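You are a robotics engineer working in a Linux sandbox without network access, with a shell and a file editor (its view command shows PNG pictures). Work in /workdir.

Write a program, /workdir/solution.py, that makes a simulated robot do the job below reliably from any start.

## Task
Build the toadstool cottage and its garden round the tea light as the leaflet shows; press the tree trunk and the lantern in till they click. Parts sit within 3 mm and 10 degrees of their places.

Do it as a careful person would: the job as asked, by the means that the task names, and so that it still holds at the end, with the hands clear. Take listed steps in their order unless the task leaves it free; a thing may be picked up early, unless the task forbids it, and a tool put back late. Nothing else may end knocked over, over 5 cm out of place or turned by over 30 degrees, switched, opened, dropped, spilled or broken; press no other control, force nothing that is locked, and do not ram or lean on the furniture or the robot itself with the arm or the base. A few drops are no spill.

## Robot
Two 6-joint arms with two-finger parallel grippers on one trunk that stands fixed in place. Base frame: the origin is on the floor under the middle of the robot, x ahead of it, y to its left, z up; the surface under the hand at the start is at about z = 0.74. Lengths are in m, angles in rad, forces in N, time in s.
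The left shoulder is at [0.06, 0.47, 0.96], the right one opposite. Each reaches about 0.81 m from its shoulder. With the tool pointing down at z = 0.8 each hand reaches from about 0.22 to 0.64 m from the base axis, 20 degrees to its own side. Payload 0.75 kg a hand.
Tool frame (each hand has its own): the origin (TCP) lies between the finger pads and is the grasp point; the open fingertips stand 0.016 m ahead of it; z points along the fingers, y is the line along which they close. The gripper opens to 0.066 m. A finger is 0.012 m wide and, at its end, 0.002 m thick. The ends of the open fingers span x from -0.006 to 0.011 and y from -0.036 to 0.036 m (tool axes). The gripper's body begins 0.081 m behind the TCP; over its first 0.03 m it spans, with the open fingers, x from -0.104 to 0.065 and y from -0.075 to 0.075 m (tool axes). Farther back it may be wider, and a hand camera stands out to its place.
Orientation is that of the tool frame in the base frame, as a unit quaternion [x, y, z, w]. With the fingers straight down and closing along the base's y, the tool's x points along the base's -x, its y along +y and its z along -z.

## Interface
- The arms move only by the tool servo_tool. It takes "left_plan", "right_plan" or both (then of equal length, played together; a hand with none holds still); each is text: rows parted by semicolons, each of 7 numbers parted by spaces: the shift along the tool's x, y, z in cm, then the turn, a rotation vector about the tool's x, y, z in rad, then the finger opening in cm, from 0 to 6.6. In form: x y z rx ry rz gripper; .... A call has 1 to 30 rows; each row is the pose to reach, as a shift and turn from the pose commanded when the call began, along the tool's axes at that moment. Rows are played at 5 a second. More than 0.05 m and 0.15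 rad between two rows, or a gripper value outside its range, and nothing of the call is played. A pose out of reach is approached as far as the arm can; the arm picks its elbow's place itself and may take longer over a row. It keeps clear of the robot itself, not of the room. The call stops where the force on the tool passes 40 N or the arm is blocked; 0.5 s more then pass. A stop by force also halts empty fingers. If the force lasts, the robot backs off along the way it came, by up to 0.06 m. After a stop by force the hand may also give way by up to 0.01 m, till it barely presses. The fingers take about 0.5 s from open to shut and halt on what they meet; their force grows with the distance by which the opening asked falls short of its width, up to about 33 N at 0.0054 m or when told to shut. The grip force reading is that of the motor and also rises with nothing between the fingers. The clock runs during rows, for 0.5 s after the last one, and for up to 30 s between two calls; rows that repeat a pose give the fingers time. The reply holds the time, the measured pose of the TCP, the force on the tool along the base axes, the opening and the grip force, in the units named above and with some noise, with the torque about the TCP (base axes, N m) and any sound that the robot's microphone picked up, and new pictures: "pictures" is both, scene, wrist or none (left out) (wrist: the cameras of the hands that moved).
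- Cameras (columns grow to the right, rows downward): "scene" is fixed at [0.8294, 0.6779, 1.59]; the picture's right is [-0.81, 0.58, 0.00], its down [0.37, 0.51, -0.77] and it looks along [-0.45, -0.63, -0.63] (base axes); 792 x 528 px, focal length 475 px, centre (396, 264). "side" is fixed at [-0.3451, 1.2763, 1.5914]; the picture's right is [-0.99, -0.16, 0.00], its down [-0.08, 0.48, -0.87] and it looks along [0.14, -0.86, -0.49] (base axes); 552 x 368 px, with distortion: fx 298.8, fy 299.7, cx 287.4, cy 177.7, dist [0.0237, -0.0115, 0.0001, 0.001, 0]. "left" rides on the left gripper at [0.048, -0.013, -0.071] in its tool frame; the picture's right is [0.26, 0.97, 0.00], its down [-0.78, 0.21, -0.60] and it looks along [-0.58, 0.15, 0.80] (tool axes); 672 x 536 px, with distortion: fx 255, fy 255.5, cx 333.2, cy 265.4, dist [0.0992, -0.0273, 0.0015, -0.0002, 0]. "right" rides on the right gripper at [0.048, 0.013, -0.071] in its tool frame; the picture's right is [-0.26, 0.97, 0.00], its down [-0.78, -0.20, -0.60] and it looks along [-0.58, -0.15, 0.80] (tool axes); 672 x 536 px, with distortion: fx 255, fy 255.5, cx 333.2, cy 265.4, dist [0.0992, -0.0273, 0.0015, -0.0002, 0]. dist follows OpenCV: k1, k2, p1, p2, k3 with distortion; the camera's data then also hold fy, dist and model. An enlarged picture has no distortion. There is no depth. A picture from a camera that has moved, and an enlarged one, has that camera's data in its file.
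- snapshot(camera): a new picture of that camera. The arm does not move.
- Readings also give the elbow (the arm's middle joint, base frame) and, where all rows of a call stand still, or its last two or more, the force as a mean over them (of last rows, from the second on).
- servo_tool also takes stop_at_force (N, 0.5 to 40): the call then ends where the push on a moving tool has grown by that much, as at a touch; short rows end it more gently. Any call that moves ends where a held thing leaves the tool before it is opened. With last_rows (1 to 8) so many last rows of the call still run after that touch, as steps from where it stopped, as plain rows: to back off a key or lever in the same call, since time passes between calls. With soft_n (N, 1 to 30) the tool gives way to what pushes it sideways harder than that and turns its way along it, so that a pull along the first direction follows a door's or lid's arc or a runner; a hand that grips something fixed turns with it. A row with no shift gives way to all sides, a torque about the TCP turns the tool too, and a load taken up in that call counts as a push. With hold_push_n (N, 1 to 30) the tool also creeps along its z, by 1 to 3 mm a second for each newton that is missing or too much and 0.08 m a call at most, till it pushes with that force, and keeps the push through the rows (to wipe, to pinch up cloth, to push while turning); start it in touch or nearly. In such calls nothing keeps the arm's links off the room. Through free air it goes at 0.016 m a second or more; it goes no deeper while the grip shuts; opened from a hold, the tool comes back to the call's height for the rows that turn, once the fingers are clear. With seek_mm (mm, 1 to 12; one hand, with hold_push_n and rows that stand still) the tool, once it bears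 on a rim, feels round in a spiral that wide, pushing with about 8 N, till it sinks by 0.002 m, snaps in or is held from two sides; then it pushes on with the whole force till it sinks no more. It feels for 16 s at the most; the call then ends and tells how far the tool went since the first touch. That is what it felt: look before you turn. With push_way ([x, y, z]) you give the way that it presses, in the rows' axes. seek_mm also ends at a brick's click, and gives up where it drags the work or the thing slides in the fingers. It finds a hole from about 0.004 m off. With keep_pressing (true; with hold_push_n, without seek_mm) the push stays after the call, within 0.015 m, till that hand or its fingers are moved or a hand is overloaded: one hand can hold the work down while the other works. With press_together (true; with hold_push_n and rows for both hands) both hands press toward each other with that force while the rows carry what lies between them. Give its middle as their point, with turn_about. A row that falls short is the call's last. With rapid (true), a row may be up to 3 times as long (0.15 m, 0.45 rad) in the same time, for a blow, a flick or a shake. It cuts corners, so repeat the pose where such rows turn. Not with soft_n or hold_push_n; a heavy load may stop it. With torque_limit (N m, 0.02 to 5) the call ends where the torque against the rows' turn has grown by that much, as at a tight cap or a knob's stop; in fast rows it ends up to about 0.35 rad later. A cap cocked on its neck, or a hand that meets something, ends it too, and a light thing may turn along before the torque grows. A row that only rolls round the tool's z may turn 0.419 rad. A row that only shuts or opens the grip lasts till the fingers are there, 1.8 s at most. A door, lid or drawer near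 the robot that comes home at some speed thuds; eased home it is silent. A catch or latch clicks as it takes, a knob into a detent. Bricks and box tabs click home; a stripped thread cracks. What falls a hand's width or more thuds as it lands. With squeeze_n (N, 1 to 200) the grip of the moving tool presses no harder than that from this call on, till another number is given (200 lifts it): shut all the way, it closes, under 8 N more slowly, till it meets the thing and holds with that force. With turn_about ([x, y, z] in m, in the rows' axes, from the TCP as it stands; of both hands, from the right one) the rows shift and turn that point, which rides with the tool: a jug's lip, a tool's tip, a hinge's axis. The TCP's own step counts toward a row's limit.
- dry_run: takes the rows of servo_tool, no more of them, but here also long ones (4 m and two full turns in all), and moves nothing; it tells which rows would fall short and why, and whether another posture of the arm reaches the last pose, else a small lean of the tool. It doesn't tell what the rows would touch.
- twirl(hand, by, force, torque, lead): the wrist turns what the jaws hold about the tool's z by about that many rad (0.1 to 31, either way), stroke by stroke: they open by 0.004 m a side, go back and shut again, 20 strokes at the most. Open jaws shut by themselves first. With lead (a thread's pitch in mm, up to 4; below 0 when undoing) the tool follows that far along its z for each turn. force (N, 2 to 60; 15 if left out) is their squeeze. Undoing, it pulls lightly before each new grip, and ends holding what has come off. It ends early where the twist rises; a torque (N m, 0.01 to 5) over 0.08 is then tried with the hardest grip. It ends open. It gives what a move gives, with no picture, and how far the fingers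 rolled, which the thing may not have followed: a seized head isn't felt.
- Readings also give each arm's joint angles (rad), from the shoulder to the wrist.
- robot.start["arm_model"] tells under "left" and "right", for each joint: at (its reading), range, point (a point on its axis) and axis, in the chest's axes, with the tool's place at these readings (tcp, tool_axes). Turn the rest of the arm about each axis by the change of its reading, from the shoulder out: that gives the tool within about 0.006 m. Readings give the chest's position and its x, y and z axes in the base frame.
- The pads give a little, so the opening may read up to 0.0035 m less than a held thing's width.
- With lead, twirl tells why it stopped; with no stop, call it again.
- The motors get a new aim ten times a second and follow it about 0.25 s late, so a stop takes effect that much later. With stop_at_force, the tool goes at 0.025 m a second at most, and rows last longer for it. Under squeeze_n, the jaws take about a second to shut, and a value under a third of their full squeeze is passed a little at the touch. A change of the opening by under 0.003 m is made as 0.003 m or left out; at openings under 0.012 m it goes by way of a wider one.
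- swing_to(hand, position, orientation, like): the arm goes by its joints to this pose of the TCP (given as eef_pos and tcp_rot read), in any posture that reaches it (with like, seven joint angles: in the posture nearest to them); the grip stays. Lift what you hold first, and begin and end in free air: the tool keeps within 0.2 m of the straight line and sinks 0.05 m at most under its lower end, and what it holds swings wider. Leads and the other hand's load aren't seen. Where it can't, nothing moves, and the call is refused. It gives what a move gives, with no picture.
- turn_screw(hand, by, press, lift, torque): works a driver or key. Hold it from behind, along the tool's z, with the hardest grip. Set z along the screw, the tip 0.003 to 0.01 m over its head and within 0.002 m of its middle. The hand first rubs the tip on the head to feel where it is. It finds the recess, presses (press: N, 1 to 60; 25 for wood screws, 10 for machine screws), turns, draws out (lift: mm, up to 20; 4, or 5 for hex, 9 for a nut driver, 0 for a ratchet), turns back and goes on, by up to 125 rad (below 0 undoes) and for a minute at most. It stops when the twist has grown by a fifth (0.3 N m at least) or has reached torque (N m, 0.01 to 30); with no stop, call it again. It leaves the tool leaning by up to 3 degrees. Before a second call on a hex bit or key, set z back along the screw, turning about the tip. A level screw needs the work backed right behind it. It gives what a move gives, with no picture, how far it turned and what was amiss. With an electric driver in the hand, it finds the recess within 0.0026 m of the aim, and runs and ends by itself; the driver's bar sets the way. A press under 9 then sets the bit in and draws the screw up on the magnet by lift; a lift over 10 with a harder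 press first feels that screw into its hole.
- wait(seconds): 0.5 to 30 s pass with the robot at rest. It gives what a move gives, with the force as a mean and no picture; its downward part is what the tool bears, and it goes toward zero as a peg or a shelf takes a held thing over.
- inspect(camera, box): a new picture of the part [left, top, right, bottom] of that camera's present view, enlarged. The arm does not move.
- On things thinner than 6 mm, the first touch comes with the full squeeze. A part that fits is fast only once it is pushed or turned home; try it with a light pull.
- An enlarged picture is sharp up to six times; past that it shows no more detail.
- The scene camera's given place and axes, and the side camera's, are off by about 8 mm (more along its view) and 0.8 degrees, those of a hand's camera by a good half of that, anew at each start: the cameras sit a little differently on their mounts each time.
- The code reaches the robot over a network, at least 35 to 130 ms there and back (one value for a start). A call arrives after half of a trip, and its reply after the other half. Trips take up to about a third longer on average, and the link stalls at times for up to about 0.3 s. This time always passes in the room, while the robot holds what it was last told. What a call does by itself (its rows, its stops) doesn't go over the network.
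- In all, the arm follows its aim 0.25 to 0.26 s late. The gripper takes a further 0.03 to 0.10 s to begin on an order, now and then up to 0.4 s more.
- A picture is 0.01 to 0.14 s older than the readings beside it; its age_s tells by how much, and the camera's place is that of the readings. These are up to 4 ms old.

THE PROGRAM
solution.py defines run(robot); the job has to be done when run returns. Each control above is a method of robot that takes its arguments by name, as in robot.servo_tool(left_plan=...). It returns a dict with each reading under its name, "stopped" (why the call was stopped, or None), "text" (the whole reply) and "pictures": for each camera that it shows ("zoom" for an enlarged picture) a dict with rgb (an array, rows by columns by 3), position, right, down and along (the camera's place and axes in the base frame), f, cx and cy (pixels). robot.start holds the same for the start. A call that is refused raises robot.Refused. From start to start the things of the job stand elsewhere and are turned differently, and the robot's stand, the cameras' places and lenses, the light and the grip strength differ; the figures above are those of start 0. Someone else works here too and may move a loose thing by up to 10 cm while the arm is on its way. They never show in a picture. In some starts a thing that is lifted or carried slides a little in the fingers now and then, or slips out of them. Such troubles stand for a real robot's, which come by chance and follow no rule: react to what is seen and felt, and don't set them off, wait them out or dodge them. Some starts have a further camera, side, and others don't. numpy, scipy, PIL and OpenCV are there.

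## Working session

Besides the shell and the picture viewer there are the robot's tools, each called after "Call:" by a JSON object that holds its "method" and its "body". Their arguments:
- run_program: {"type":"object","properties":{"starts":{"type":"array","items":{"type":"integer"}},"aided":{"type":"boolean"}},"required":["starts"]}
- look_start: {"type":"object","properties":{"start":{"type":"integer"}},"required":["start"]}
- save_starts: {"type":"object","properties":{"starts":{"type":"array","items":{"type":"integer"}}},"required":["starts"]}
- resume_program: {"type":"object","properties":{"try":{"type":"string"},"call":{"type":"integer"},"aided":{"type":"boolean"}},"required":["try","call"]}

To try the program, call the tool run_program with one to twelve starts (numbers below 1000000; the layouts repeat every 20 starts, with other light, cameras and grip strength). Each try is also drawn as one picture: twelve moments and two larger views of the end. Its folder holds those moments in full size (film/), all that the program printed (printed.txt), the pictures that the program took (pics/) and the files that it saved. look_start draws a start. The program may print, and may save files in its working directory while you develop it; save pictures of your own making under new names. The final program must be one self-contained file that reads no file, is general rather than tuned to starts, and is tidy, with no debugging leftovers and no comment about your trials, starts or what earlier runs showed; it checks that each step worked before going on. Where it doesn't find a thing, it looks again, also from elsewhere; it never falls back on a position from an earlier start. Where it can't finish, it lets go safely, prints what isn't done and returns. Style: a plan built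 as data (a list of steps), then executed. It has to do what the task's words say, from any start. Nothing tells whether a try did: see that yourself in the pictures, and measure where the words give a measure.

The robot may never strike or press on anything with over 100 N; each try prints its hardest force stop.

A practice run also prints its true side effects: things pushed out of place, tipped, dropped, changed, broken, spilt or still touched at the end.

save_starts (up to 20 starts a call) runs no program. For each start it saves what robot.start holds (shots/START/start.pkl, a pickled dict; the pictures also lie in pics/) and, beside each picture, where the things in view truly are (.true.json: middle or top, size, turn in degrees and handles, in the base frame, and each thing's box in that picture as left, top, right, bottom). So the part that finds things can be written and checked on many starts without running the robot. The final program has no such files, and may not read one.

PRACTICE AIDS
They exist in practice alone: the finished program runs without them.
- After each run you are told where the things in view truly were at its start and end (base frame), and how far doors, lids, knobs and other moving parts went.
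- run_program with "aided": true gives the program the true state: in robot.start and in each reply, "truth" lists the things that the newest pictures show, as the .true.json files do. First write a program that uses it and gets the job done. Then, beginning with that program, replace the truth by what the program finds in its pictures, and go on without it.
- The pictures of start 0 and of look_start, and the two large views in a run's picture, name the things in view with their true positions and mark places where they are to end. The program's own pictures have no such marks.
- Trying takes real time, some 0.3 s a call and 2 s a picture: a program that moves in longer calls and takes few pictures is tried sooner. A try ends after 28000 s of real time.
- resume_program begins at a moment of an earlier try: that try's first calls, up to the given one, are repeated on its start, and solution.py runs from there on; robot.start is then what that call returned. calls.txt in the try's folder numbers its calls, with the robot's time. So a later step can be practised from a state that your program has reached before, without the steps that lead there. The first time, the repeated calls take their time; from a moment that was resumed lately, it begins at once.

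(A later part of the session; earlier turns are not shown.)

```bash
cd /workdir && cat src/k_crew.py
```

```text
# ---------------------------------------------------------------- two arms that move about and look

# For the left arm, mirrored for the right: x, y, and the tool's azimuth, tilt and roll in degrees.
SURVEY = [(0.3, 0.2, 60, 10, 60), (0.45, 0.25, 90, 25, 30), (0.55, 0.25, 30, 10, -60), (0.35, 0.35, -30, 10, -60),
          (0.3, 0.1, -60, 10, -30), (0.5, 0.05, -30, 40, 0), (0.55, 0.25, 0, 10, 60), (0.55, 0.35, -60, 10, 0),
          (0.5, 0.1, -120, 25, 0), (0.5, 0.15, -120, 10, 0), (0.4, 0.35, -120, 10, -60), (0.45, 0.4, -60, 40, 0)]
SURVEY_HEIGHT = 0.16
BASE_AREA = np.array([[0.33, -0.27], [0.72, 0.22]])
STOREY = 25 * MM            # the steps in which a way is raised till it is free
ARM_MARGIN = 35 * MM        # the room that one arm leaves the other


class NoWay(Mishap):
    """An arm can't get to a place, and hasn't moved."""


def column(aim, height):
    """Aims that lead straight up, or as nearly so as the arm can, till the tool is at this height."""
    aims = [aim]
    while len(aims) < 14 and forward(aims[-1])[2, 3] + SHOULDER_HEIGHT - MAT_HEIGHT < height:
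        T = forward(aims[-1])
        higher = backward(shifted(T, STOREY * UP))
        straight = np.isfinite(strain(higher)) and np.abs(higher - aims[-1]).max() < 0.3
        aims.append(higher if straight else aims[-1] - np.eye(6)[1] * STOREY / norm(T[:2, 3]))
    return aims


@cache
def outlooks():
    """Axes of the tool, each with a vector from its camera to a point that it sees well."""
    grid = np.meshgrid(np.arange(-180, 180, 20), (5, 20, 35, 50, 65), np.arange(-90, 91, 30), (-8, -35, -52), (0.12, 0.16, 0.2, 0.24, 0.29))
    *angles, sight, distance = (values.ravel() for values in grid)
    R = leaning(*np.multiply(angles, DEG))
    return R, (R @ spin(1, sight * DEG))[..., 2] * distance[:, None]


def promise(view, body, others):
    """The information on a body's pose that an enlarged picture from this view would give."""
    outline = visible_outline(view, body, others, 1.5)
    if outline is None:
        return np.zeros((6, 6))
    points, outward, _ = outline
    J = np.c_[np.cross(points - body.T[:3, 3], outward), outward]
    return 0.05 * J.T @ J / (0.2 * MM) ** 2


def doubt_of(information):
    """How far the foot of a thing may be off, with some regard to its lean."""
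    covariance = np.linalg.inv(information + certainty(5 * DEG, 3 * MM))
    return np.sqrt(np.diag(covariance) @ [0.015 ** 2, 0.015 ** 2, 0.003 ** 2, 1, 1, 1])


class Crew:
    def __init__(self, robot):
        self.arms = [Arm(robot, side) for side in ("left", "right")]
        self.world, self.surveys = World(), 0
        self.random = np.random.default_rng(0)

    def other(self, arm):
        return self.arms[arm is self.arms[0]]

    def is_free(self, arm, angles, margin, avoid=()):
        """Whether the arm and its load have this much room at these readings."""
        bodies = arm.bodies(angles, arm.opening if arm.held else WIDE_OPEN)
        tool = bodies[2].T
        bodies += [Body(arm.held.shape, tool @ arm.grip)] if arm.held else fingers(tool, 0.0)
        return (clears_stand(angles) and corners(*bodies)[:, 2].min() >= margin
                and room(bodies, self.world.around(tool[:3, 3], 0.25, [arm.held]), margin) >= margin
                and room(bodies, [*self.other(arm).bodies(), *avoid], ARM_MARGIN) >= ARM_MARGIN)

    def way(self, arm, goal):
        """Rows that rise from the arm's aim over whatever stands before the goal, and rows that go on from there."""
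        for height in np.arange(0.05, 0.33, STOREY):
            up, down = column(arm.aim, height), column(goal, height)[::-1]
            over = np.linspace(down[0], up[-1], int(1.5 * rows_between(np.array([up[-1], down[0]]))[0]) + 2)
            if all(self.is_free(arm, aim + sag(aim), 22 * MM) for aim in over):
                return eased(up), [*eased([up[-1], down[0]]), *eased(down)]
        raise NoWay(f"there is no free way for the {arm.side} arm")

    def steady(self, arm):
        """Makes the arm's aim known again after a stop, in free air."""
        if not arm.aim_known:
            arm.play([arm.aim, *eased(column(arm.aim, 0.17))])
            arm.swing(arm.aim)

    def follow(self, arm, aims, span=None, **options):
        """Finds a way to the first of these aims and plays them; the fingers go to the span once they are clear."""
        if np.isnan(aims).any():
            raise NoWay(f"a pose is out of the {arm.side} arm's reach")
        self.steady(arm)
        rise, rest = self.way(arm, aims[0])
        if span not in (None, arm.span) and len(rise):
            arm.play(rise)
            rise = []
        arm.play([*rise, *rest, *aims[1:]], span, **options)

    def travel(self, arm, tool, axis=UP, **options):
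        """Brings the tool to about this pose, coming down the axis."""
        self.follow(arm, arm.approach(arm.aim_for(arm.calibration.angles(tool), axis), axis)[1:], **options)

    def park(self, arm):
        if np.abs(arm.aim - REST).max() > 0.1:
            self.follow(arm, [REST])

    def look(self, arm, points):
        """A wide picture and an enlarged one round these points."""
        view = arm.look()
        view.screens = view.screens + self.other(arm).bodies()
        close = arm.enlarge(points)
        view.tints = close.tints = TINTS
        return [view, close]

    def watch(self, arm, body, first, avoid=()):
        """Takes the arm to where its camera adds most to what the first view tells of the body."""
        point, mount = apply(body.T, body.shape.centre * (1, 1, 0.7)), arm.calibration.mount
        others = self.world.screens(point, [body]) + self.other(arm).bodies()
        R, sights = outlooks()
        tools = np.tile(np.eye(4), (len(R), 1, 1))
        tools[:, :3, :3], tools[:, :3, 3] = R, point - sights - R @ mount[:3, 3]
        angles = arm.calibration.angles(tools)
        effort = 0.1 * strain(angles) + norm(sights) / 0.3
        rank = effort + (unit(sights) @ unit(point - first.eye)) ** 2 + self.random.random(len(R)) * 0.5
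        chosen = np.nonzero(np.isfinite(rank) & (tools[:, 2, 3] > 0.03) & (point[2] - sights[:, 2] > 0.07))[0]
        for probe in apply(body.T, self.random.choice(body.shape.wire, 8)):
            rank[chosen] += 0.3 * np.any([other.hides(probe, point - sights[chosen]) for other in others], axis=0)
        for obstacle in [*self.other(arm).bodies(), *avoid]:
            local = inverse(obstacle.T) @ tools[chosen]
            points = corners(*hand(np.eye(4), WIDE_OPEN)) @ np.swapaxes(local[:, :3, :3], 1, 2) + local[:, None, :3, 3]
            chosen = chosen[obstacle.shape.distance(points.reshape(-1, 3)).reshape(points.shape[:2]).min(1) > ARM_MARGIN]
        known, options = promise(first, body, others), []
        for i in chosen[np.argsort(rank[chosen])]:
            if self.is_free(arm, angles[i], 23 * MM, avoid):
                doubt = doubt_of(known + promise(arm.foresee(tools[i]), body, others))
                options.append((np.log(doubt) + 0.6 * effort[i], i))
                if len(options) == 40:
                    break
        for _, i in sorted(options):
            with suppress(NoWay):
                return self.follow(arm, [angles[i] - sag(angles[i])] * 4, WIDE_OPEN, pictures="wrist")
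        raise NoWay(f"the {arm.side} arm has no place to look from")

    def measure(self, thing, views, doubt, earlier=()):
        """Fits a thing to new views and earlier ones, starting from about where it should be, and moves it there."""
        others, prior, middle = self.world.screens(thing.centre, [thing]), certainty(*doubt), pose(p=thing.shape.centre)
        best = fit_body(thing.shape, thing.T, [*earlier, *views], prior, others=others)
        for k, step in enumerate(self.random.normal(size=(24, 6)) * np.repeat(doubt, 3)):
            if k < 6 or best.score < CLEAR:
                origin, scale, reaches = (thing.T, 1.5, (5, 3, 2, 1, 0.6)) if k % 2 else (best.T, 0.5, (2, 1, 0.6, 0.6))
                start = nudged(origin @ middle, step * scale) @ inverse(middle)
                best = max(best, fit_body(thing.shape, start, [*earlier, *views], prior, reaches, others, thing.T), key=evidence)
        if fit_body(thing.shape, best.T, views, certainty(0.3 * DEG, 0.2 * MM), (0.6,), others).score < DOUBTFUL:
            raise Mishap(f"the {thing.name} is not where it was expected")
        self.world.move(thing, thing.kind.nearest(best.T, thing.T))
        return best

    def anchor(self, views, thing):
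        """Shifts the views from one camera till they show the thing just where it is."""
        others = self.world.screens(thing.centre, [thing])
        seen = fit_body(thing.shape, thing.T, views, certainty(0.1 * DEG, 0.5 * MM), (1, 0.6), others).T
        for view in views:
            view.T = thing.T @ inverse(seen) @ view.T

    def tour(self, arm):
        """Pictures from all over the arm's side of the mat; every later tour takes them from somewhat different places."""
        views = []
        for entry in SURVEY:
            x, y, azimuth, tilt, roll = entry + self.random.uniform(-1, 1, 5) * (0.03, 0.04, 25, 5, 20) * (self.surveys > 0)
            R = leaning(-arm.sign * azimuth * DEG, tilt * DEG, -arm.sign * roll * DEG)
            aims = [backward(pose(R, np.array([x, -arm.sign * y, MAT_HEIGHT + SURVEY_HEIGHT + rise]) - arm.socket)) for rise in (0, 0.03, 0.06)]
            for aim in aims:
                if np.isfinite(aim).all() and self.is_free(arm, aim + sag(aim), 22 * MM):
                    with suppress(NoWay):
                        self.follow(arm, [aim] * 3, WIDE_OPEN, pictures="wrist")
                        views.append(arm.look())
                        break
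        self.park(arm)
        return [arm.locate(view) for view in views]

    def agree_on_origin(self, tours):
        """Makes both arms count the grid's cells from one origin, by where each of them sees the base."""
        worlds = World(), World()
        for world, views in zip(worlds, tours):
            world.find("base", 1, Volume(views, BASE_AREA, 0.025), views)
            if not world.things:
                raise Mishap("the base has not been found")
        apart = worlds[0].things[0].T[:3, 3] - worlds[1].things[0].T[:3, 3]
        self.arms[1].calibration.shift(np.round(apart / CELL) * CELL * (1, 1, 0))
        for view in tours[1]:
            self.arms[1].locate(view)

    def survey(self):
        """Looks over the whole mat, and brings the world up to date."""
        tours = [self.tour(arm) for arm in self.arms]
        self.surveys += 1
        if not self.world.things:
            self.agree_on_origin(tours)
        views = tours[0] + tours[1]
        volume = Volume(views, WORKSPACE)
        if not self.world.things:
            mat = volume.mat()
            self.world = World(mat, volume.leaflets(mat[1, 0] + 0.01))
        self.world.update(volume, views)
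```

```bash
cd /workdir && cat src/i_world.py
```

```text
# ---------------------------------------------------------------- finding things

MAT_SIZE, MAT_THICKNESS = np.array([0.32, 0.68]), 9 * MM
WORKSPACE = np.array([[0.2, -0.52], [0.76, 0.48]])
DOUBTFUL, CONFIRMED, CLEAR = 0.35, 0.5, 0.7     # scores of a fit


class Thing(Body):
    def __init__(self, name, T):
        super().__init__(KINDS[name].shape, T)
        self.name, self.kind = name, KINDS[name]
        self.host = None        # the thing that it has been built into
        self.views = []         # that have shown it since it last moved

    def strays(self, goal, angle, distance):
        """Whether it is turned or shifted by more than this from a pose that looks like the goal."""
        goal = self.kind.nearest(goal, self.T)
        return norm(difference(goal, self.T)[:3]) > angle or norm(apply(goal, self.shape.centre) - self.centre) > distance


class Volume:
    """For each cell of a box over the table, the share of the views that show each paint there."""
    STEP = 3 * MM
    PAINTS = sorted({kind.paint for kind in KINDS.values()} | {"mat"})

    def __init__(self, views, bounds, top=0.055):
        xs, ys = (np.arange(low, high, self.STEP) for low, high in np.transpose(bounds))
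        self.axes = xs, ys, np.arange(-6 * MM, top, self.STEP)
        votes = np.zeros([len(axis) for axis in self.axes] + [len(self.PAINTS) + 1], np.float32)
        for view in views:
            likeness = self.likeness(view)
            for k, z in enumerate(self.axes[2]):
                pixels = view.level_map(xs, ys, z)
                away = (xs[:, None] - view.eye[0]) ** 2 + (ys - view.eye[1]) ** 2
                i, j = np.nonzero(view.shows(pixels) & (away < min(0.36, 3 * (view.eye[2] - z)) ** 2))
                u, v = (pixels[i, j] / 2 + 0.25).astype(int).T
                votes[i, j, k] += likeness[v, u]
        self.shares = dict(zip(self.PAINTS, np.moveaxis(votes[..., :-1] / np.maximum(votes[..., -1:] + 0.5, 2.5), -1, 0)))

    def likeness(self, view):
        """Per pixel of the halved picture: how like each paint it is and, last, whether it is free of the fingers."""
        tone = tones(cv2.resize(view.rgb, None, fx=0.5, fy=0.5, interpolation=cv2.INTER_AREA) * np.float32(view.balance))
        apart = np.stack([unlikeness(tone, PAINTS[paint]) for paint in self.PAINTS + ["table"]], -1)
        like = np.clip(1 + (apart.min(-1, keepdims=True) - apart) / 2, 0, 1) / (1 + (apart / 3.5) ** 4)
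        like[..., :-1] *= np.clip(0.3 + (apart[..., -1:] - apart[..., :-1]) / 1.5, 0, 1)
        like[..., -1] = 1
        for finger in view.screens:
            for piece in finger.shape.pieces:
                corners = cv2.convexHull(np.int32(view.project(apply(finger.T, piece.points * MM)) / 2))
                like[cv2.fillConvexPoly(np.zeros(like.shape[:2], np.uint8), corners, 1) > 0] = 0
        return like

    def point(self, cell):
        return np.array([axis[k] for axis, k in zip(self.axes, cell)])

    def peaks(self, paint, size):
        """The places where a lump of this paint and size is likeliest, best first."""
        smooth = ndimage.gaussian_filter(self.shares[paint], size / 3.5 / self.STEP, mode="nearest", truncate=2.5)
        width = 2 * int(size.max() / self.STEP) + 5
        smooth -= ndimage.uniform_filter(smooth, (width, width, 1))
        cells = np.argwhere((smooth == ndimage.maximum_filter(smooth, 5)) & (smooth > 0.1))
        return [self.point(cell) for cell in cells[np.argsort(-smooth[tuple(cells.T)])]]

    def best_shift(self, paint, points, shifts):
        """Of these shifts, the one that puts the points most into the paint, and the share that they get."""
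        share = self.shares[paint]
        cells = np.round((points + shifts[:, None] - self.point((0, 0, 0))) / self.STEP).astype(int)
        means = share[tuple(np.clip(cells, 0, np.array(share.shape) - 1).T)].mean(0) - 3 * shifts[:, 2] - 0.5 * norm(shifts)
        return shifts[means.argmax()], means.max()

    def erase(self, body, margin=4 * MM, rest=0.0):
        """Fades the paints in and round a body that accounts for them."""
        corners = apply(body.T, body.shape.points)
        window = tuple(slice(*np.searchsorted(axis, (low - margin, high + margin)))
                       for axis, low, high in zip(self.axes, corners.min(0), corners.max(0)))
        points = np.stack(np.meshgrid(*(axis[part] for axis, part in zip(self.axes, window)), indexing="ij"), -1)
        near = np.array([body.shape.distance(layer.reshape(-1, 3)) < margin for layer in apply(inverse(body.T), points)], bool)
        for share in self.shares.values():
            share[window][near.reshape(points.shape[:3])] *= rest

    def mat(self):
        """The mat's least and greatest corner."""
        shares = ndimage.uniform_filter(self.shares["mat"][..., 2], np.round(MAT_SIZE / self.STEP).astype(int), mode="constant")
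        middle = self.point(np.unravel_index(shares.argmax(), shares.shape))
        return np.array([middle - MAT_SIZE / 2, middle + MAT_SIZE / 2])

    def leaflets(self, beyond):
        """Wedges over the large white areas beyond this x, where a leaflet leans away on its stand."""
        white = ndimage.binary_opening((self.shares["white"][..., 0] > 0.4) & (self.axes[0] > beyond)[:, None], np.ones((3, 3)))
        areas, count = ndimage.label(ndimage.binary_dilation(white, iterations=2))
        wedges = []
        for cells in (np.argwhere(white & (areas == k + 1)) for k in range(count)):
            if np.ptp(cells[:, 1]) * self.STEP > 0.08:
                foot = np.array([[*self.point(cell), -MAT_THICKNESS] for cell in cells[ConvexHull(cells).vertices]])
                corners = np.vstack([foot, *(foot + (0.18, y, z) for y in (-0.12, 0.12) for z in (0, 0.18))])
                wedges.append(Body(Shape([solid("white", corners / MM)]), np.eye(4)))
        return wedges


def best_views(views, point, count, others=()):
    """Those of the views that show the point from near by and from different sides."""
    probes = point + np.array([(0, 0, 0), (1, 0, 1), (-1, 0, 1), (0, 1, 1), (0, -1, 1)]) * 6 * MM

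    def clear(view):
        return (view.shows(view.project(point), 10) and (point - view.eye) @ view.T[:3, 2] > 0.03
                and np.any([body.hides(view.eye, probes) for body in [*view.screens, *others]], axis=0).mean() < 0.5)
    left, chosen = [view for view in views if clear(view)], []
    while left and len(chosen) < count:
        left.sort(key=lambda view: norm(view.eye - point) * (1 + sum(
            np.exp(-angle_between(view.eye - point, other.eye - point) / 0.35) for other in chosen)))
        chosen.append(left.pop(0))
    return chosen


class World:
    """The mat with the leaflets behind it, and the things that have been found."""

    def __init__(self, mat=WORKSPACE, leaflets=()):
        self.mat, self.leaflets, self.things = mat, list(leaflets), []
        corners = np.c_[mat, [-MAT_THICKNESS, 0]]
        self.slab = Body(Shape([block("mat", *((corners - corners.mean(0)) / MM))]), pose(p=corners.mean(0)))

    def named(self, name):
        return [thing for thing in self.things if thing.name == name]

    def move(self, thing, T):
        """Gives a thing a new pose, and takes along what has been built into it."""
        for other in self.things:
            if other.host is thing:
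                self.move(other, T @ inverse(thing.T) @ other.T)
        thing.T = T

    def floor(self, points, margin=2 * MM):
        """The height of the mat or the table under each point."""
        over = ((points[..., :2] > self.mat[0] - margin) & (points[..., :2] < self.mat[1] + margin)).all(-1)
        return np.where(over, 0, -MAT_THICKNESS)

    def around(self, point, reach, but=()):
        return [body for body in self.things + self.leaflets
                if body not in but and norm(body.centre - point) < body.shape.radius + reach]

    def screens(self, point, but=()):
        """What may hide a thing at this point."""
        return self.around(point, 0.12, but) + [self.slab] * bool(self.floor(point, -0.04) < 0)

    def guesses(self, kind, rest, place, volume):
        """Likely poses of a kind that rests in this way with its painted part near the place."""
        painted = kind.painted
        probes = np.random.default_rng(0).permutation(painted.wire)[:120]
        probes = np.clip(probes, painted.low + 2 * MM, painted.high - 2 * MM)
        steps = np.linspace(-1, 1, 11) * max(0.5 * min(painted.radius, 0.06), 6 * MM)
        rises = np.arange(0, max(place[2] + 12 * MM, 10 * MM), 3 * MM)
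        shifts = np.array(np.meshgrid(steps, steps, rises)).reshape(3, -1).T
        found = []
        for yaw in np.arange(0, 360 / kind.turns if rest in (FOOT, HEAD) else 360, 15):
            R = rot_z(yaw * DEG) @ shortest_turn(rest, -UP)
            height = self.floor(place, -8 * MM) - (kind.shape.points @ R[2]).min()
            T = pose(R, [*(place - R @ painted.centre)[:2], height])
            shift, _ = volume.best_shift(kind.paint, apply(T, probes), shifts)
            shift, share = volume.best_shift(kind.paint, apply(T, probes), shift + shifts[::len(rises)] / 4)
            found.append((share, shifted(T, shift)))
        return [T for _, T in sorted(found, key=lambda entry: -entry[0])[:24 if kind.turns == ROUND else 12]]

    def recognise(self, kind, place, volume, views):
        """The best fit of a kind whose painted part lies about at this place."""
        shape, others = kind.shape, self.screens(place)
        views, prior = best_views(views, place, 7, others), certainty(12 * DEG, 6 * MM)
        best, spacing = Fit(np.eye(4), prior, 0.0, 0), 5 + 3 * (shape.radius > 0.04)

        def refined(T):
            return fit_body(shape, T, views, prior, (4, 2.5, 1.5, 0.8), others, spacing=spacing)

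        for rest in kind.rests if len(views) > 1 else ():
            rough = [fit_body(shape, T, views[:4], prior, (7, 4, 2), others, spacing=1.5 * spacing)
                     for T in self.guesses(kind, rest, place, volume)]
            best = max([best] + [refined(fit.T) for fit in sorted(rough, key=score)[-3:]], key=score)
            if best.score > 0.65:
                break
        if 0.6 * DOUBTFUL < best.score < 0.62:
            for step in np.random.default_rng(0).normal(size=(12, 6)) * np.repeat([0.12, 3 * MM + 0.03 * shape.radius], 3):
                best = max(best, refined(nudged(best.T @ pose(p=shape.centre), step) @ pose(p=-shape.centre)), key=score)
        if best.score > DOUBTFUL:
            best = max([best] + [refined(best.T @ pose(rot_z(a * DEG))) for a in kind.mistakes], key=evidence)
        return best

    def find(self, name, count, volume, views):
        """Looks for so many more things of a kind, and takes those that it finds into the world."""
        kind, found = KINDS[name], {}
        size = kind.painted.high - kind.painted.low
        for place in volume.peaks(kind.paint, size)[:count + 3]:
            place[2] = max(place[2], self.floor(place) + 0.35 * size.min())
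            if any(body.distance(place[None], 1) < 2 * MM for body in [*self.things, *found]):
                continue
            fit = self.recognise(kind, place, volume, views)
            thing = Thing(name, fit.T)
            rivals = [other for other in found if other.gap(thing, MM) < 0]
            sunk = any(body.distance(apply(fit.T, kind.painted.wire), 1) < -4 * MM for body in self.things)
            if fit.score > max([DOUBTFUL] + [found[other] for other in rivals]) and not sunk:
                found = {other: value for other, value in found.items() if other not in rivals} | {thing: fit.score}
            if sum(value > CONFIRMED for value in found.values()) >= count:
                break
        things = sorted(found, key=found.get)[::-1][:count]
        self.things = self.things + things
        for thing in things:
            thing.views = best_views(views, thing.centre, 4, self.screens(thing.centre, [thing]))
            volume.erase(thing)
        return things

    def built_on(self, thing):
        """The thing and all that it carries."""
        return [thing] + [part for other in self.things if other.host is thing for part in self.built_on(other)]

    def confirm(self, thing, views):
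        """Whether the views show a thing about where it should be, unless it is built in out of sight; it is moved there."""
        others = self.screens(thing.centre, [thing])
        views = best_views(views, thing.centre, 7, [other for other in others if other not in self.built_on(thing)])
        fit = fit_body(thing.shape, thing.T, views, certainty(3 * DEG, 2 * MM), (4, 2.5, 1.5, 0.8), others)
        if fit.score > DOUBTFUL:
            self.move(thing, fit.T)
            thing.views = views[:4]
        return fit.score > DOUBTFUL or (thing.host and fit.count < 60)

    def update(self, volume, views):
        """Keeps the things that the views show at their places, and looks for all the others."""
        for leaflet in self.leaflets:
            volume.erase(leaflet, 0)
            volume.erase(leaflet, 0.04, 0.5)
        volume.erase(self.slab, -MM)
        for thing in [thing for thing in self.things if not thing.host and not self.confirm(thing, views)]:
            group, kept = self.built_on(thing), self.things
            self.things = [other for other in kept if other not in group]
            if len(group) > 1:
                found = self.find(thing.name, 1, volume, views)
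                self.things = kept
                if not found:
                    raise Mishap(f"the {thing.name} has not been found again")
                self.move(thing, found[0].T)
        gone = [thing for thing in self.things if thing.host and not self.confirm(thing, views)]
        self.things = [thing for thing in self.things if thing not in gone]
        for thing in self.things:
            volume.erase(thing)
        for name, kind in KINDS.items():
            if len(self.named(name)) < kind.count:
                self.find(name, kind.count - len(self.named(name)), volume, views)
```

```bash
cd /workdir && cat src/d_parts.py src/g_hand.py
```

```text
# ---------------------------------------------------------------- the kit, in millimetres from the middle of each foot

LAWN_TOP = 20.0
PLINTH = np.array([12.0, 24.0])
TREE_HOLE, LANTERN_HOLE = (20.0, -54.0), (-26.0, -62.0)
FENCE_PLACES = [((-34.0, 62.0), -28 * DEG), ((-42.0, -18.0), 0.0)]
SPOT_LEAN = 28 * DEG


def ring_of(piece, count):
    return [piece.moved(rot_z(2 * np.pi * k / count)) for k in range(count)]


def hole(radius, x, y, z):
    return disc("hole", radius).moved(p=(x, y, z))


def base_shape():
    fence_holes = [np.r_[place, 0] + rot_z(yaw) @ [0, y, 0] for place, yaw in FENCE_PLACES for y in (-14, 14)]
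    stones = [(-27, 24, 0.0), (-38, 22, 0.31), (-49, 25, -0.16)]
    return Shape([lathe("brown", [(61, 0, 0), (61, 8.6, 1)], 35, 64), lathe("lawn", [(58, 8, 0), (58, LAWN_TOP, 3.9)], 35, 64),
                  block("stone", (*(PLINTH - 20.3), 17), (*(PLINTH + 20.3), 26), 2)]
                 + [hole(2.32, x, y, 19.2) for x, y, _ in fence_holes]
                 + [hole(2.82, *place, 19.2) for place in (TREE_HOLE, LANTERN_HOLE)]
                 + [mark("stone", circle(24) * (4.1, 6.8)).moved(rot_z(yaw), (x, y, 20.4)) for x, y, yaw in stones])


def light_shape():
    return Shape([lathe("white", [(15, 0, 0.3), (15, 16.4, 0.7)]),
                  lathe("flame", [(2.14, 16.4, 0), (3.9, 22, 0), (2.85, 26.6, 0), (0.68, 31.1, 0)], count=16)])


def wall_shape():
    """The door's slot faces -x, the windows' slots face along y."""
    def side(slot, sill):
        return [block("cream", (21, -28.1, 0), (28.1, 28.1, sill), 1.5),
                block("cream", (21, slot, 0), (28.1, 28.1, 50), 1.5), block("cream", (21, -slot, 0), (28.1, -28.1, 50), 1.5)]
    sides = [side(0, 50)[:1], side(10, 22), side(11.1, 6.4), side(10, 22)]
    return Shape([piece.moved(rot_z(k * 90 * DEG)) for k, pieces in enumerate(sides) for piece in pieces])


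def panel(colour, half_width, core, height):
    """Two faces, square to x, with a groove between them for the wall."""
    face = block(colour, (4.05, -half_width, 0), (7, half_width, height), 1.1)
    return ring_of(face, 2) + [block(colour, (-4.5, -core, 0), (4.5, core, height), 0.4)]


def on_face(piece, y, z):
    return piece.moved(rot_y(90 * DEG) @ rot_z(90 * DEG), (7.3, y, z))


def door_shape():
    return Shape(panel("brown", 14, 10.4, 35.5) + [on_face(disc("yellow", 4.3), 0, 27.4), on_face(disc("yellow", 2.4), 9, 14.7)])


def window_shape():
    panes = [block("yellow", (x * 6.5, y, z - 3.2), (x * 7.35, y * 9, z + 3.2)) for x in (-1, 1) for y in (-1, 1) for z in (6.05, 14.5)]
    return Shape(panel("blue", 13, 9.4, 20.5) + panes)


def roof_shape():
    profile = [(45.4, 0), (46.1, 2.5), (45.45, 7), (43, 13), (38.1, 19), (31.5, 24), (23.4, 28), (7, 31)]
    return Shape([lathe("red", [(r, z, 0) for r, z in profile], count=56), lathe("brown", [(7.5, 30, 0), (7.5, 50, 0.8)], count=24)]
                 + ring_of(disc("hole", 2.4).moved(rot_y(SPOT_LEAN), (26.5, 0, 25.6)), 4))


def peg(colour, radius, length):
    return lathe(colour, [(radius - 0.9, 0, 0), (radius, 1.3, 0), (radius, length, 0)], count=16)


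def spot_shape():
    return Shape([peg("wood", 1.96, 12), lathe("white", [(8.3, 11.75, 1.76), (8.3, 20.1, 2.98)], count=32)])


def trunk_shape():
    return Shape([peg("wood", 2.5, 11.5), lathe("brown", [(7.7, 11, 0.5), (6.7, 30.9, 0.5)], count=24),
                  lathe("wood", [(2, 30, 0), (2, 71.5, 0), (1.06, 72.8, 0)], count=16)])


def tier_shape(colour, skirt, cone, lobe, bore):
    """skirt: radius and height of the solid foot; lobe: how far the nine lobes reach, their radius and height."""
    reach, radius, height = lobe
    lobes = ring_of(lathe(colour, [(radius, 0, 1), (radius, height, 2.5)], count=16).moved(p=(reach - radius, 0, 0)), 9)
    pieces = [lathe(colour, [(skirt[0], 0, 1), (*skirt, 2)], count=27), lathe(colour, [(r, z, 0) for r, z in cone], count=27)]
    return Shape(pieces + lobes + ([hole(2.6, 0, 0, cone[-1][1] - 0.4)] if bore else []))


def fence_shape():
    """It runs along y."""
    posts = [block("white", (-3.57, y - 4.36, 9.3), (3.57, y + 4.36, 36.2), 2.7) for y in (-14, 0, 14)]
    rails = [block("white", (-2, -19.95, z - 2.24), (2, 19.95, z + 2.24), 1) for z in (17.3, 27.4)]
    return Shape(posts + rails + [peg("wood", 1.96, 10).moved(p=(0, y, 0)) for y in (-14, 14)])


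def lantern_shape():
    return Shape([peg("wood", 2.5, 11.5), lathe("iron", [(6.07, 11.15, 0.5), (6.07, 16.3, 1.5)], count=24),
                  lathe("iron", [(3.2, 16, 0), (3.2, 38.5, 0)], count=16),
                  lathe("yellow", [(6.36, 38.1, 0.5), (6.97, 51.4, 0)], count=24),
                  lathe("iron", [(8.6, 51.4, 0.3), (2.6, 57.2, 0)], count=24)])


@dataclass
class Kind:
    shape: Shape
    paint: str              # by which it is looked for
    count: int
    turns: int              # how often it repeats itself round its z axis
    rests: list             # those of its own directions that may point down when it lies about
    grips: list = ()        # the point between the fingertips, the axis they close along, its width, a cost
    mistakes: list = ()     # turns about its z axis, in degrees, after which it looks much the same

    @property
    def layovers(self):
        """The ways in which it may be put down: things on pegs lie, the others stand."""
        return [rest for rest in self.rests if rest[0]][-1:] if "wood" in self.shape.colours else [FOOT]

    def nearest(self, goal, T):
        """Of the poses that look like the goal, the one that is nearest to T."""
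        M = goal[:3, :3].T @ T[:3, :3]
        yaw, period = np.arctan2(M[1, 0] - M[0, 1], M[0, 0] + M[1, 1]), 2 * np.pi / self.turns
        return goal @ pose(rot_z(yaw if self.turns == ROUND else np.round(yaw / period) * period))

    @cached_property
    def painted(self):
        return Shape([piece for piece in self.shape.pieces if piece.colour == self.paint])


ROUND = 36
FOOT, HEAD, FACE, BACK, EDGE, OTHER_EDGE = (0, 0, -1), (0, 0, 1), (1, 0, 0), (-1, 0, 0), (0, 1, 0), (0, -1, 0)


def across(*levels, period=10):
    """Grips across the axis of a round thing, each given by its height and the width there."""
    return [((0, 0, z), rot_z(a * DEG)[:, 1], width, 0.0) for z, width in levels for a in range(0, period, 10)]


def panel_grips(height, aside, width):
    return ([((0, y, height - 4), FACE, 14, abs(y) * 0.03) for y in (-aside, 0, aside)]
            + [((0, 0, z), EDGE, width, 1.5) for z in (height - 4, height / 2)])


WALL_GRIPS = ([((0, 0, 14), EDGE, 56.2, 0.0)]
              + [((x, 0, z), EDGE, 56.2, 0.3) for x in (-18, 18) for z in (24, 42)]
              + [((0, y, z), FACE, 56.2, 0.3) for y in (-19, 19) for z in (24, 42)] + [((24.55, 0, 44), FACE, 7.1, 1.0)])
FENCE_GRIPS = ([((0, y, 31.5), FACE, 7.1, abs(y) * 0.02) for y in (-14, 0, 14)]
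               + [((x, 0, 28), EDGE, 39.9, 0.5 + abs(x) * 0.2) for x in (-2.5, 0, 2.5)])

KINDS = {
    "base": Kind(base_shape(), "lawn", 1, 1, [FOOT], mistakes=(180,)),
    "roof": Kind(roof_shape(), "red", 1, 4, [FOOT], across((45, 15), period=90)),
    "rack": Kind(Shape([block("rack", (-16, -93.2, 0), (16, 93.2, 14), 1)]), "rack", 2, 2, [FOOT]),
    "block": Kind(Shape([block("rack", (-17, -17.5, 0), (17, 17.5, 14), 1)]), "rack", 1, 4, [FOOT]),
    "wall": Kind(wall_shape(), "cream", 1, 1, [FOOT, FACE, BACK, EDGE, OTHER_EDGE], WALL_GRIPS, (90, 180, 270)),
    "tea light": Kind(light_shape(), "flame", 1, ROUND, [FOOT, FACE], across((13, 30), (9, 30))),
    "large tier": Kind(tier_shape("dark green", (22, 8.3), [(20.4, 7), (12, 14.5), (4, 15.7)], (23.4, 8.5, 8.6), True),
                       "dark green", 1, 9, [FOOT, (0.4, 0, 1)], across((6.5, 46), period=40)),
    "medium tier": Kind(tier_shape("green", (17.1, 8.2), [(15.9, 7), (7.8, 13.6), (3.8, 15)], (18.3, 5.8, 8.6), True),
                        "green", 1, 9, [FOOT, (0.5, 0, 1)], across((6.5, 36), period=40)),
    "small tier": Kind(tier_shape("light green", (12.1, 7.8), [(11.2, 7), (3.35, 23.3), (2, 24.3)], (13.3, 3.6, 8.6), False),
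                       "light green", 1, 9, [FOOT, (1, 0, 0.55)], across((6.5, 26.5), period=40)),
    "window": Kind(window_shape(), "blue", 2, 2, [FOOT, FACE, EDGE], panel_grips(20.5, 6, 26)),
    "door": Kind(door_shape(), "brown", 1, 1, [FOOT, BACK, FACE, EDGE, OTHER_EDGE], panel_grips(35.5, 7, 28), (180,)),
    "lantern": Kind(lantern_shape(), "yellow", 1, ROUND, [(1, 0, -0.063), FOOT], across((16, 12.1), (24, 6.4), (46, 13.6), (53, 17))),
    "trunk": Kind(trunk_shape(), "brown", 1, ROUND, [FOOT, FACE], across((28, 13.8), (22, 14.4))),
    "fence": Kind(fence_shape(), "white", 2, 2, [FOOT, FACE], FENCE_GRIPS),
    "spot": Kind(spot_shape(), "white", 4, ROUND, [FOOT, HEAD, FACE, (1, 0, -0.55)], across((17, 16.6))),
}


# ---------------------------------------------------------------- the hand, in millimetres along the tool's axes

def slabs(*levels):
    """A convex piece through rectangles (z, least x, most x, least y, most y)."""
    return solid("dark", [(x, y, z) for z, x0, x1, y0, y1 in levels for x in (x0, x1) for y in (y0, y1)])


KNUCKLE = (-30, -19.3, 17.6, 4.67, 22.1)
FINGER = Shape([slabs((16.3, -1.75, 8.3, 0, 1.4), KNUCKLE), slabs(KNUCKLE, (-50, -31, 28, 5, 29), (-81, -22, 22, 0, 30))])
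PALM = Shape([slabs((-81, -22, 22, -75, 75), (-111, -22, 22, -75, 75)), slabs((-81, -104, -60, -24, 24), (-130, -104, 0, -24, 24)),
              slabs((-67, 52, 58, -26, 26), (-81, 36, 66, -26, 26), (-111, 0, 60, -26, 26)),
              slabs((-100, -32, 32, -38, 38), (-235, -32, 32, -38, 38))])
PAD = np.array([3.3, 0.0, 14.3]) * MM       # the point between the fingertips that grips
WIDE_OPEN = 66 * MM


def fingers(T, opening):
    shut = 1 - opening / WIDE_OPEN
    place = pose(p=(0, opening / 2, shut * (1.44 - 2.8 * shut) * MM))
    return [Body(FINGER, T @ place), Body(FINGER, T @ np.diag([1.0, -1.0, 1.0, 1.0]) @ place)]


def hand(T, opening):
    return [*fingers(T, opening), Body(PALM, T)]
```

```bash
cd /workdir && cat src/c_view.py src/e_fit.py
```

```text
# ---------------------------------------------------------------- pictures
# The world frame lies in the top of the cutting mat, along the lines of its grid.

CELL = 10 * MM


def given_pose(picture):
    axes = np.array([picture["right"], picture["down"], picture["along"]]).T
    return pose(Rotation.from_matrix(axes).as_matrix(), picture["position"])


class View:
    """A picture and the pose T of its camera."""

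    def __init__(self, picture, T):
        self.rgb, self.T, self.given = picture["rgb"], T, given_pose(picture)
        self.size = np.array(self.rgb.shape[1::-1])
        self.lens = picture.get("dist")
        self.focal = np.array([picture["f"], picture.get("fy", picture["f"])])
        self.middle = np.array([picture["cx"], picture["cy"]]) - ((0.4, 0.0) if self.lens is None else 0.4)
        self.balance = np.ones(3)       # gains that bring the mat to its usual colour
        self.screens = []               # bodies that hide things in this picture alone: the robot's fingers
        self.tints = ()                 # of the light that may fall on what the picture is taken for
        self.blurs = {}

    def blurred(self, step):
        """The picture, smooth enough to be sampled every so many pixels."""
        level = int(np.clip(np.round(np.log2(step / 0.7)), 0, 3))
        if level not in self.blurs:
            self.blurs[level] = cv2.GaussianBlur(self.rgb.astype(np.float32), (0, 0), (0.6, 0.9, 1.6, 3.0)[level])
        return self.blurs[level]

    @property
    def eye(self):
        return self.T[:3, 3]

    def pixels(self, seen):
        """Where points in the camera's frame show."""
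        depth = np.maximum(seen[..., 2], 1e-4)
        x, y = seen[..., 0] / depth, seen[..., 1] / depth
        if self.lens is not None:
            k1, k2, p1, p2, k3 = self.lens
            r2 = np.minimum(x * x + y * y, 3.2)
            k = 1 + r2 * (k1 + r2 * (k2 + r2 * k3))
            x, y = x * k + 2 * p1 * x * y + p2 * (r2 + 2 * x * x), y * k + p1 * (r2 + 2 * y * y) + 2 * p2 * x * y
        return np.clip(np.stack([x, y], -1) * self.focal + self.middle, -9999, 9999)

    def project(self, points):
        return self.pixels((points - self.eye) @ self.T[:3, :3])

    def shows(self, pixels, margin=2):
        return ((pixels >= margin) & (pixels <= self.size - 1 - margin)).all(-1)

    def rays(self, pixels):
        flat = (np.reshape(pixels, (-1, 2)) - self.middle) / self.focal
        if self.lens is not None:
            flat = cv2.undistortPointsIter(flat[:, None], np.eye(3), np.array(self.lens), None, None, (3, 30, 1e-7))[:, 0]
        return unit(np.c_[flat, np.ones(len(flat))] @ self.T[:3, :3].T)

    def on_level(self, pixels, z):
        rays = self.rays(pixels)
        return self.eye + rays * ((z - self.eye[2]) / np.minimum(rays[:, 2], -1e-3))[:, None]

    def level_map(self, xs, ys, z):
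        """The pixel of each point of a level raster; rows follow xs and columns ys."""
        R = self.T[:3, :3].astype(np.float32)
        seen = (np.float32(xs - self.eye[0])[:, None, None] * R[0] + np.float32(ys - self.eye[1])[:, None] * R[1]
                + np.float32(z - self.eye[2]) * R[2])
        return self.pixels(seen).astype(np.float32)


def sample(image, pixels, method=cv2.INTER_LINEAR):
    return cv2.remap(image, np.asarray(pixels, np.float32), None, method, borderMode=cv2.BORDER_REPLICATE)


# ---------------------------------------------------------------- where a camera is, from the grid of the mat

def grid_marks(view):
    """Points on the grid's lines as the view's present pose lays them out.

    Columns: x, y, the axis across the line, pixels per millimetre across it, the mat's colour beside it.
    """
    xs, ys = (view.eye[k] + np.arange(-0.45, 0.45, CELL) for k in (0, 1))
    coarse = view.level_map(xs, ys, 0)
    scale = np.maximum(norm(np.gradient(coarse, axis=0)), norm(np.gradient(coarse, axis=1))) / 10
    sharp = view.shows(coarse) & (scale > 0.6)
    sharp &= sample(view.rgb, coarse, cv2.INTER_NEAREST).sum(2) > 150
    if sharp.sum() < 4:
        return np.zeros((0, 7))
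    step, i, j = 0.4 * MM, *np.nonzero(sharp)
    lines = [np.arange(v[k.min()] - CELL, v[k.max()] + CELL, step) for v, k in ((xs, i), (ys, j))]
    image, shrink = view.rgb.astype(np.float32), np.median(scale[sharp]) * 0.4
    if shrink > 1.5:
        image = cv2.GaussianBlur(image, (0, 0), 0.35 * shrink)
    found = []
    for axis in (0, 1):
        across, along = lines[axis], lines[1 - axis][::2]
        pixels = view.level_map(across, along, 0) if axis == 0 else view.level_map(along, across, 0).swapaxes(0, 1)
        colour = cv2.GaussianBlur(sample(image, pixels, cv2.INTER_CUBIC), (0, 0), sigmaX=1.1, sigmaY=1.0)[:, ::3]
        pixels, along = pixels[:, ::3], along[::3]
        light = np.log(colour.sum(2).clip(30))
        middle, before, after, beside = light[6:-6], light[:-12], light[12:], (colour[:-12] + colour[12:]) / 2
        ridge, bend = middle - np.maximum(before, after), 2 * middle - light[4:-8] - light[8:-4]
        red, green, blue = np.moveaxis(beside, 2, 0)
        good = (ridge > 0.025) & (np.abs(before - after) < 0.8 * ridge) & view.shows(pixels[6:-6], 5)
        good &= (blue > 0.97 * red) & (blue > 0.95 * green) & (blue < 1.6 * red) & (red + green + blue > 150)
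        i, j = np.nonzero(good[1:-1] & (bend[1:-1] > bend[:-2]) & (bend[1:-1] >= bend[2:]))
        a, b, c = bend[i, j], bend[i + 1, j], bend[i + 2, j]
        place = np.c_[across[i + 7] + step * 0.5 * (a - c) / (a - 2 * b + c - 1e-9), along[j]]
        tangent = unit(pixels[i + 7, np.minimum(j + 1, len(along) - 1)] - pixels[i + 7, np.maximum(j - 1, 0)])
        normal = pixels[i + 8, j] - pixels[i + 7, j]
        sharpness = np.abs(tangent[:, 0] * normal[:, 1] - tangent[:, 1] * normal[:, 0]) * MM / step
        marks = np.c_[place[:, ::1 - 2 * axis], np.full(len(i), axis), sharpness, beside[i + 1, j]]
        found.append(marks[sharpness > 0.55])
    marks = np.vstack(found)
    return marks[np.random.default_rng(0).permutation(len(marks))[:4000]]


def fit_grid(view, doubt):
    """The camera's pose from the grid, up to whole cells: (pose, information, the mat's colour), or None.

    The fit starts in the clearest patch and takes in marks as soon as it can tell which line they lie on.
    doubt gives the standard deviations of the view's present turn and height.
    """
    marks = grid_marks(view)
    axis, rows = marks[:, 2].astype(int), np.arange(len(marks))
    if min((axis == 0).sum(), (axis == 1).sum()) < 25:
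        return None
    sights = np.c_[marks[:, :2], np.zeros(len(marks))] - view.eye
    noise = np.hypot(0.06 * MM, 0.2 * MM / marks[:, 3])
    patch = np.unique(np.floor(marks[:, :2] / 0.03), axis=0, return_inverse=True)[1].ravel()
    phase = np.zeros((patch.max() + 1, 2), complex)
    np.add.at(phase, (patch, axis), np.exp(2j * np.pi * marks[rows, axis] / CELL) * np.minimum(marks[:, 3], 1.5))
    prior, best = certainty(doubt[0], np.array([0.02, 0.02, doubt[1]])), None
    for seed in np.argsort(-np.abs(phase).min(1))[:4]:
        T = first = pose(p=view.eye - np.r_[np.angle(phase[seed]) / (2 * np.pi) * CELL, 0])
        spread = np.where(patch == seed, 0, 1.0)
        for round_ in range(14):
            rays = sights @ T[:3, :3].T
            reach = rays * (-T[2, 3] / rays[:, 2])[:, None]
            miss = (T[axis, 3] + reach[rows, axis] + CELL / 2) % CELL - CELL / 2
            slope = np.eye(3)[axis] - np.outer(rays[rows, axis] / rays[:, 2], UP)
            J = np.c_[np.cross(reach, slope), slope]
            if round_:
                spread = np.sum(J @ covariance * J, 1)
            loose = noise ** 2 + 4 * spread + (round_ < 4) * (1.2 * MM * 0.55 ** round_) ** 2
            weight = 0.2 * (spread < (0.6 * MM) ** 2) / noise ** 2 / (1 + miss ** 2 / (4 * loose)) ** 2
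            information = J.T @ (J * weight[:, None])
            covariance = np.linalg.inv(information + prior)
            step = -covariance @ (J.T @ (weight * miss) + prior @ difference(T, first))
            T = nudged(T, step)
            if round_ > 4 and np.abs(step[3:]).max() < 0.003 * MM:
                break
        fits = np.abs(miss) < 2.5 * noise + 0.1 * MM
        share = min(fits[axis == 0].mean(), fits[axis == 1].mean())
        if best is None or share > best[0]:
            best = share, T, information, np.median(marks[fits, 4:], axis=0) if fits.any() else None
        if share > 0.7:
            break
    share, T, information, colour = best
    cells = np.r_[np.round((view.eye - T[:3, 3])[:2] / CELL), 0]
    return (pose(T[:3, :3] @ view.T[:3, :3], T[:3, 3] + cells * CELL), information, colour) if share > 0.55 else None

# ---------------------------------------------------------------- colours

MAT_COLOUR = np.array([138.0, 145.0, 155.0])
# least and most log brightness, log(red / green), log(green / blue), spread of these two
PAINTS = {
    "mat": (4.3, 5.5, -0.04, -0.055, 0.022), "table": (4.8, 5.55, 0.039, 0.141, 0.016),
    "white": (4.5, 5.8, 0.0, 0.0, 0.02), "stone": (4.5, 5.5, 0.02, 0.05, 0.02), "cream": (4.0, 5.8, 0.074, 0.115, 0.03),
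    "dark": (0.0, 4.25, 0.0, 0.0, 0.06), "hole": (0.0, 4.1, 0.0, 0.15, 0.5), "iron": (0.0, 4.5, -0.005, -0.06, 0.06),
    "lawn": (4.3, 5.4, -0.284, 0.42, 0.05), "dark green": (3.7, 5.0, -0.525, 0.298, 0.06),
    "green": (3.7, 5.1, -0.505, 0.365, 0.06), "light green": (3.7, 5.1, -0.45, 0.418, 0.06),
    "blue": (3.4, 5.5, -0.295, -0.235, 0.06), "red": (3.9, 5.1, 0.845, 0.055, 0.12),
    "flame": (4.3, 5.3, 0.27, 0.63, 0.09), "yellow": (4.2, 5.45, 0.12, 0.63, 0.09),
    "brown": (3.3, 4.95, 0.3, 0.2, 0.06), "wood": (3.9, 5.4, 0.16, 0.26, 0.06), "rack": (4.2, 5.4, 0.215, 0.27, 0.05),
}
TINTS = [(-0.12, 0.19), (0.25, 0.02)]       # the most that the lawn and the roof throw on things near them


def tones(colours):
    logs = np.log(np.maximum(colours, 0) + np.float32(12))
    return logs.mean(-1), logs[..., 0] - logs[..., 1], logs[..., 1] - logs[..., 2]


def unlikeness(tone, paint, tints=()):
    """How far these tones lie from the paint, in standard deviations, when light with these tints may fall on it."""
    light, warm, green = tone
    least, most, warm0, green0, spread = paint
    warm, green = warm - warm0, green - green0
    apart = plain = warm ** 2 + green ** 2
    for a, b in tints:
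        along, full = warm * a + green * b, a * a + b * b
        share = np.clip(along / full, 0, 1)
        apart = np.minimum(apart, plain - 0.94 * share * (2 * along - share * full))
    outside = np.maximum(np.maximum(least - light, light - most), 0) / 0.08
    return np.sqrt(apart / (spread ** 2 + (1.6 * np.exp(-light)) ** 2) + outside ** 2)


# ---------------------------------------------------------------- fitting shapes to pictures

@dataclass
class Edges:
    """The outline points of a body that a view can show, and the edges found near them."""
    points: np.ndarray
    outward: np.ndarray
    offset: np.ndarray      # of the edge from the point, along outward
    quality: np.ndarray     # from 0 to 1
    pixel: np.ndarray       # the size of a pixel there
    owner: np.ndarray

    @property
    def support(self):
        return self.quality / (1 + (self.offset / np.hypot(0.35 * MM, 0.7 * self.pixel)) ** 4)


def visible_outline(view, body, others, spacing):
    """The points of the body's outline that the view shows, their outward normals and their pieces, or None."""
    seen = inverse(view.T) @ body.T
    if apply(seen, body.shape.centre)[2] < 0.02:
        return None
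    points, outward, owner = body.shape.outline(seen, spacing / view.focal[0])
    points, outward = apply(body.T, points), outward @ body.T[:3, :3].T
    clear = view.shows(view.project(points), 6) & ((points - view.eye) @ view.T[:3, 2] > 0.02)
    for other in [*others, *view.screens]:
        if other is not body and clear.any():
            clear[clear] = ~other.hides(view.eye, points[clear])
    return (points[clear], outward[clear], owner[clear]) if clear.sum() >= 4 else None


def find_edges(view, body, reach, others=(), spacing=5):
    outline = visible_outline(view, body, others, spacing)
    if outline is None:
        return None
    points, outward, owner = outline
    pixels = view.project(points)
    along = unit(view.project(points + np.cross(outward, unit(points - view.eye)) * MM) - pixels)
    across = np.c_[along[:, 1], -along[:, 0]]
    gain = np.sum(across * (view.project(points + outward * MM) - pixels), 1) / MM
    across, gain = across * np.sign(gain)[:, None], np.maximum(np.abs(gain), 1)
    span = max(reach * np.median(gain), 2.5)
    step = max(span / 12, 0.7)
    places = np.arange(-int(span / step) - 6, int(span / step) + 7) * step
    lines = pixels[:, None] + across[:, None] * places[:, None]
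    image = view.blurred(step)
    profile = sum(sample(image, lines + along[:, None] * k * max(step, 1.5)) for k in (-1, 0, 1)) / 3 * view.balance
    tone = tones(profile)
    colours = body.shape.colours[owner]
    apart = unlikeness(tone, np.array([PAINTS[c] for c in colours]).T[..., None], view.tints)
    count = len(places) - 10
    inner = sum(apart[:, k:k + count] for k in (1, 2, 3)) / 3
    outer = sum(apart[:, k:k + count] for k in (7, 8, 9)) / 3
    change = (profile[:, 6:-4] - profile[:, 4:-6])
    change = norm(change - 0.5 * change.mean(2, keepdims=True))
    contrast = change / (np.exp(tone[0][:, 5:-5]) + 40)
    peak = (change[:, 1:-1] > change[:, :-2]) & (change[:, 1:-1] >= change[:, 2:])
    painted = (0.5 + 0.5 * np.clip((outer - inner) / (1.0 + 0.5 * inner), -0.9, 1)) / (1 + (inner / 5) ** 4)
    quality = (painted * contrast ** 2 / (contrast ** 2 + 0.015 ** 2))[:, 1:-1] * peak
    rank = quality * (contrast[:, 1:-1] + 0.02) ** 0.3 / (1 + (places[6:-6] / span) ** 2)
    i, k = np.arange(len(points)), rank.argmax(1)
    a, b, c = change[i, k], change[i, k + 1], change[i, k + 2]
    offset = places[k + 6] + step * np.clip(0.5 * (a - c) / np.minimum(a - 2 * b + c, -1e-6), -1, 1)
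    middle = len(places) // 2
    in_view = np.isin(colours, ("dark", "iron", "hole")) | (unlikeness([t[:, middle - 3] for t in tone], PAINTS["dark"]) > 1.7) | (quality[i, k] > 0.3)
    return Edges(*(v[in_view] for v in (points, outward, offset / gain, quality[i, k], 1 / gain, owner)))


def edge_equations(edges, origin, reach):
    """Information and gradient for a step of the body about the origin."""
    noise = np.hypot(0.1 * MM, 0.35 * edges.pixel)
    weight = 0.2 * edges.quality / noise ** 2 / (1 + edges.offset ** 2 / (4 * noise ** 2 + (0.4 * reach) ** 2)) ** 2
    J = np.c_[np.cross(edges.points - origin, edges.outward), edges.outward]
    return J.T @ (J * weight[:, None]), J.T @ (weight * edges.offset)


@dataclass
class Fit:
    T: np.ndarray
    information: np.ndarray
    score: float            # the share of the outline that the pictures confirm
    count: int              # the number of outline points in view


def score(fit):
    return fit.score


def evidence(fit):
    return (fit.score - 0.3) * fit.count


def fit_body(shape, T, views, prior, reaches=(4, 2, 1, 0.6), others=(), expected=None, spacing=5):
    """Moves the shape from T till its outlines match the views; prior holds it to the expected pose."""
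    expected = T if expected is None else expected
    information, found = prior, []
    for reach in np.multiply(reaches, MM):
        body = Body(shape, T)
        found = [e for e in (find_edges(view, body, reach, others, spacing) for view in views) if e is not None]
        for shrink in (1.5, 1, 0.6):
            information, gradient = prior.copy(), prior @ difference(expected, T)
            for edges in found:
                more, pull = edge_equations(edges, T[:3, 3], reach * shrink)
                information, gradient = information + more, gradient + pull
            step = np.linalg.solve(information, gradient)
            for edges in found:
                edges.offset = edges.offset - np.sum((np.cross(step[:3], edges.points - T[:3, 3]) + step[3:]) * edges.outward, 1)
            T = nudged(T, step)
    count = sum(len(edges.points) for edges in found)
    return Fit(T, information, sum(edges.support.sum() for edges in found) / (count + 3), count)
```

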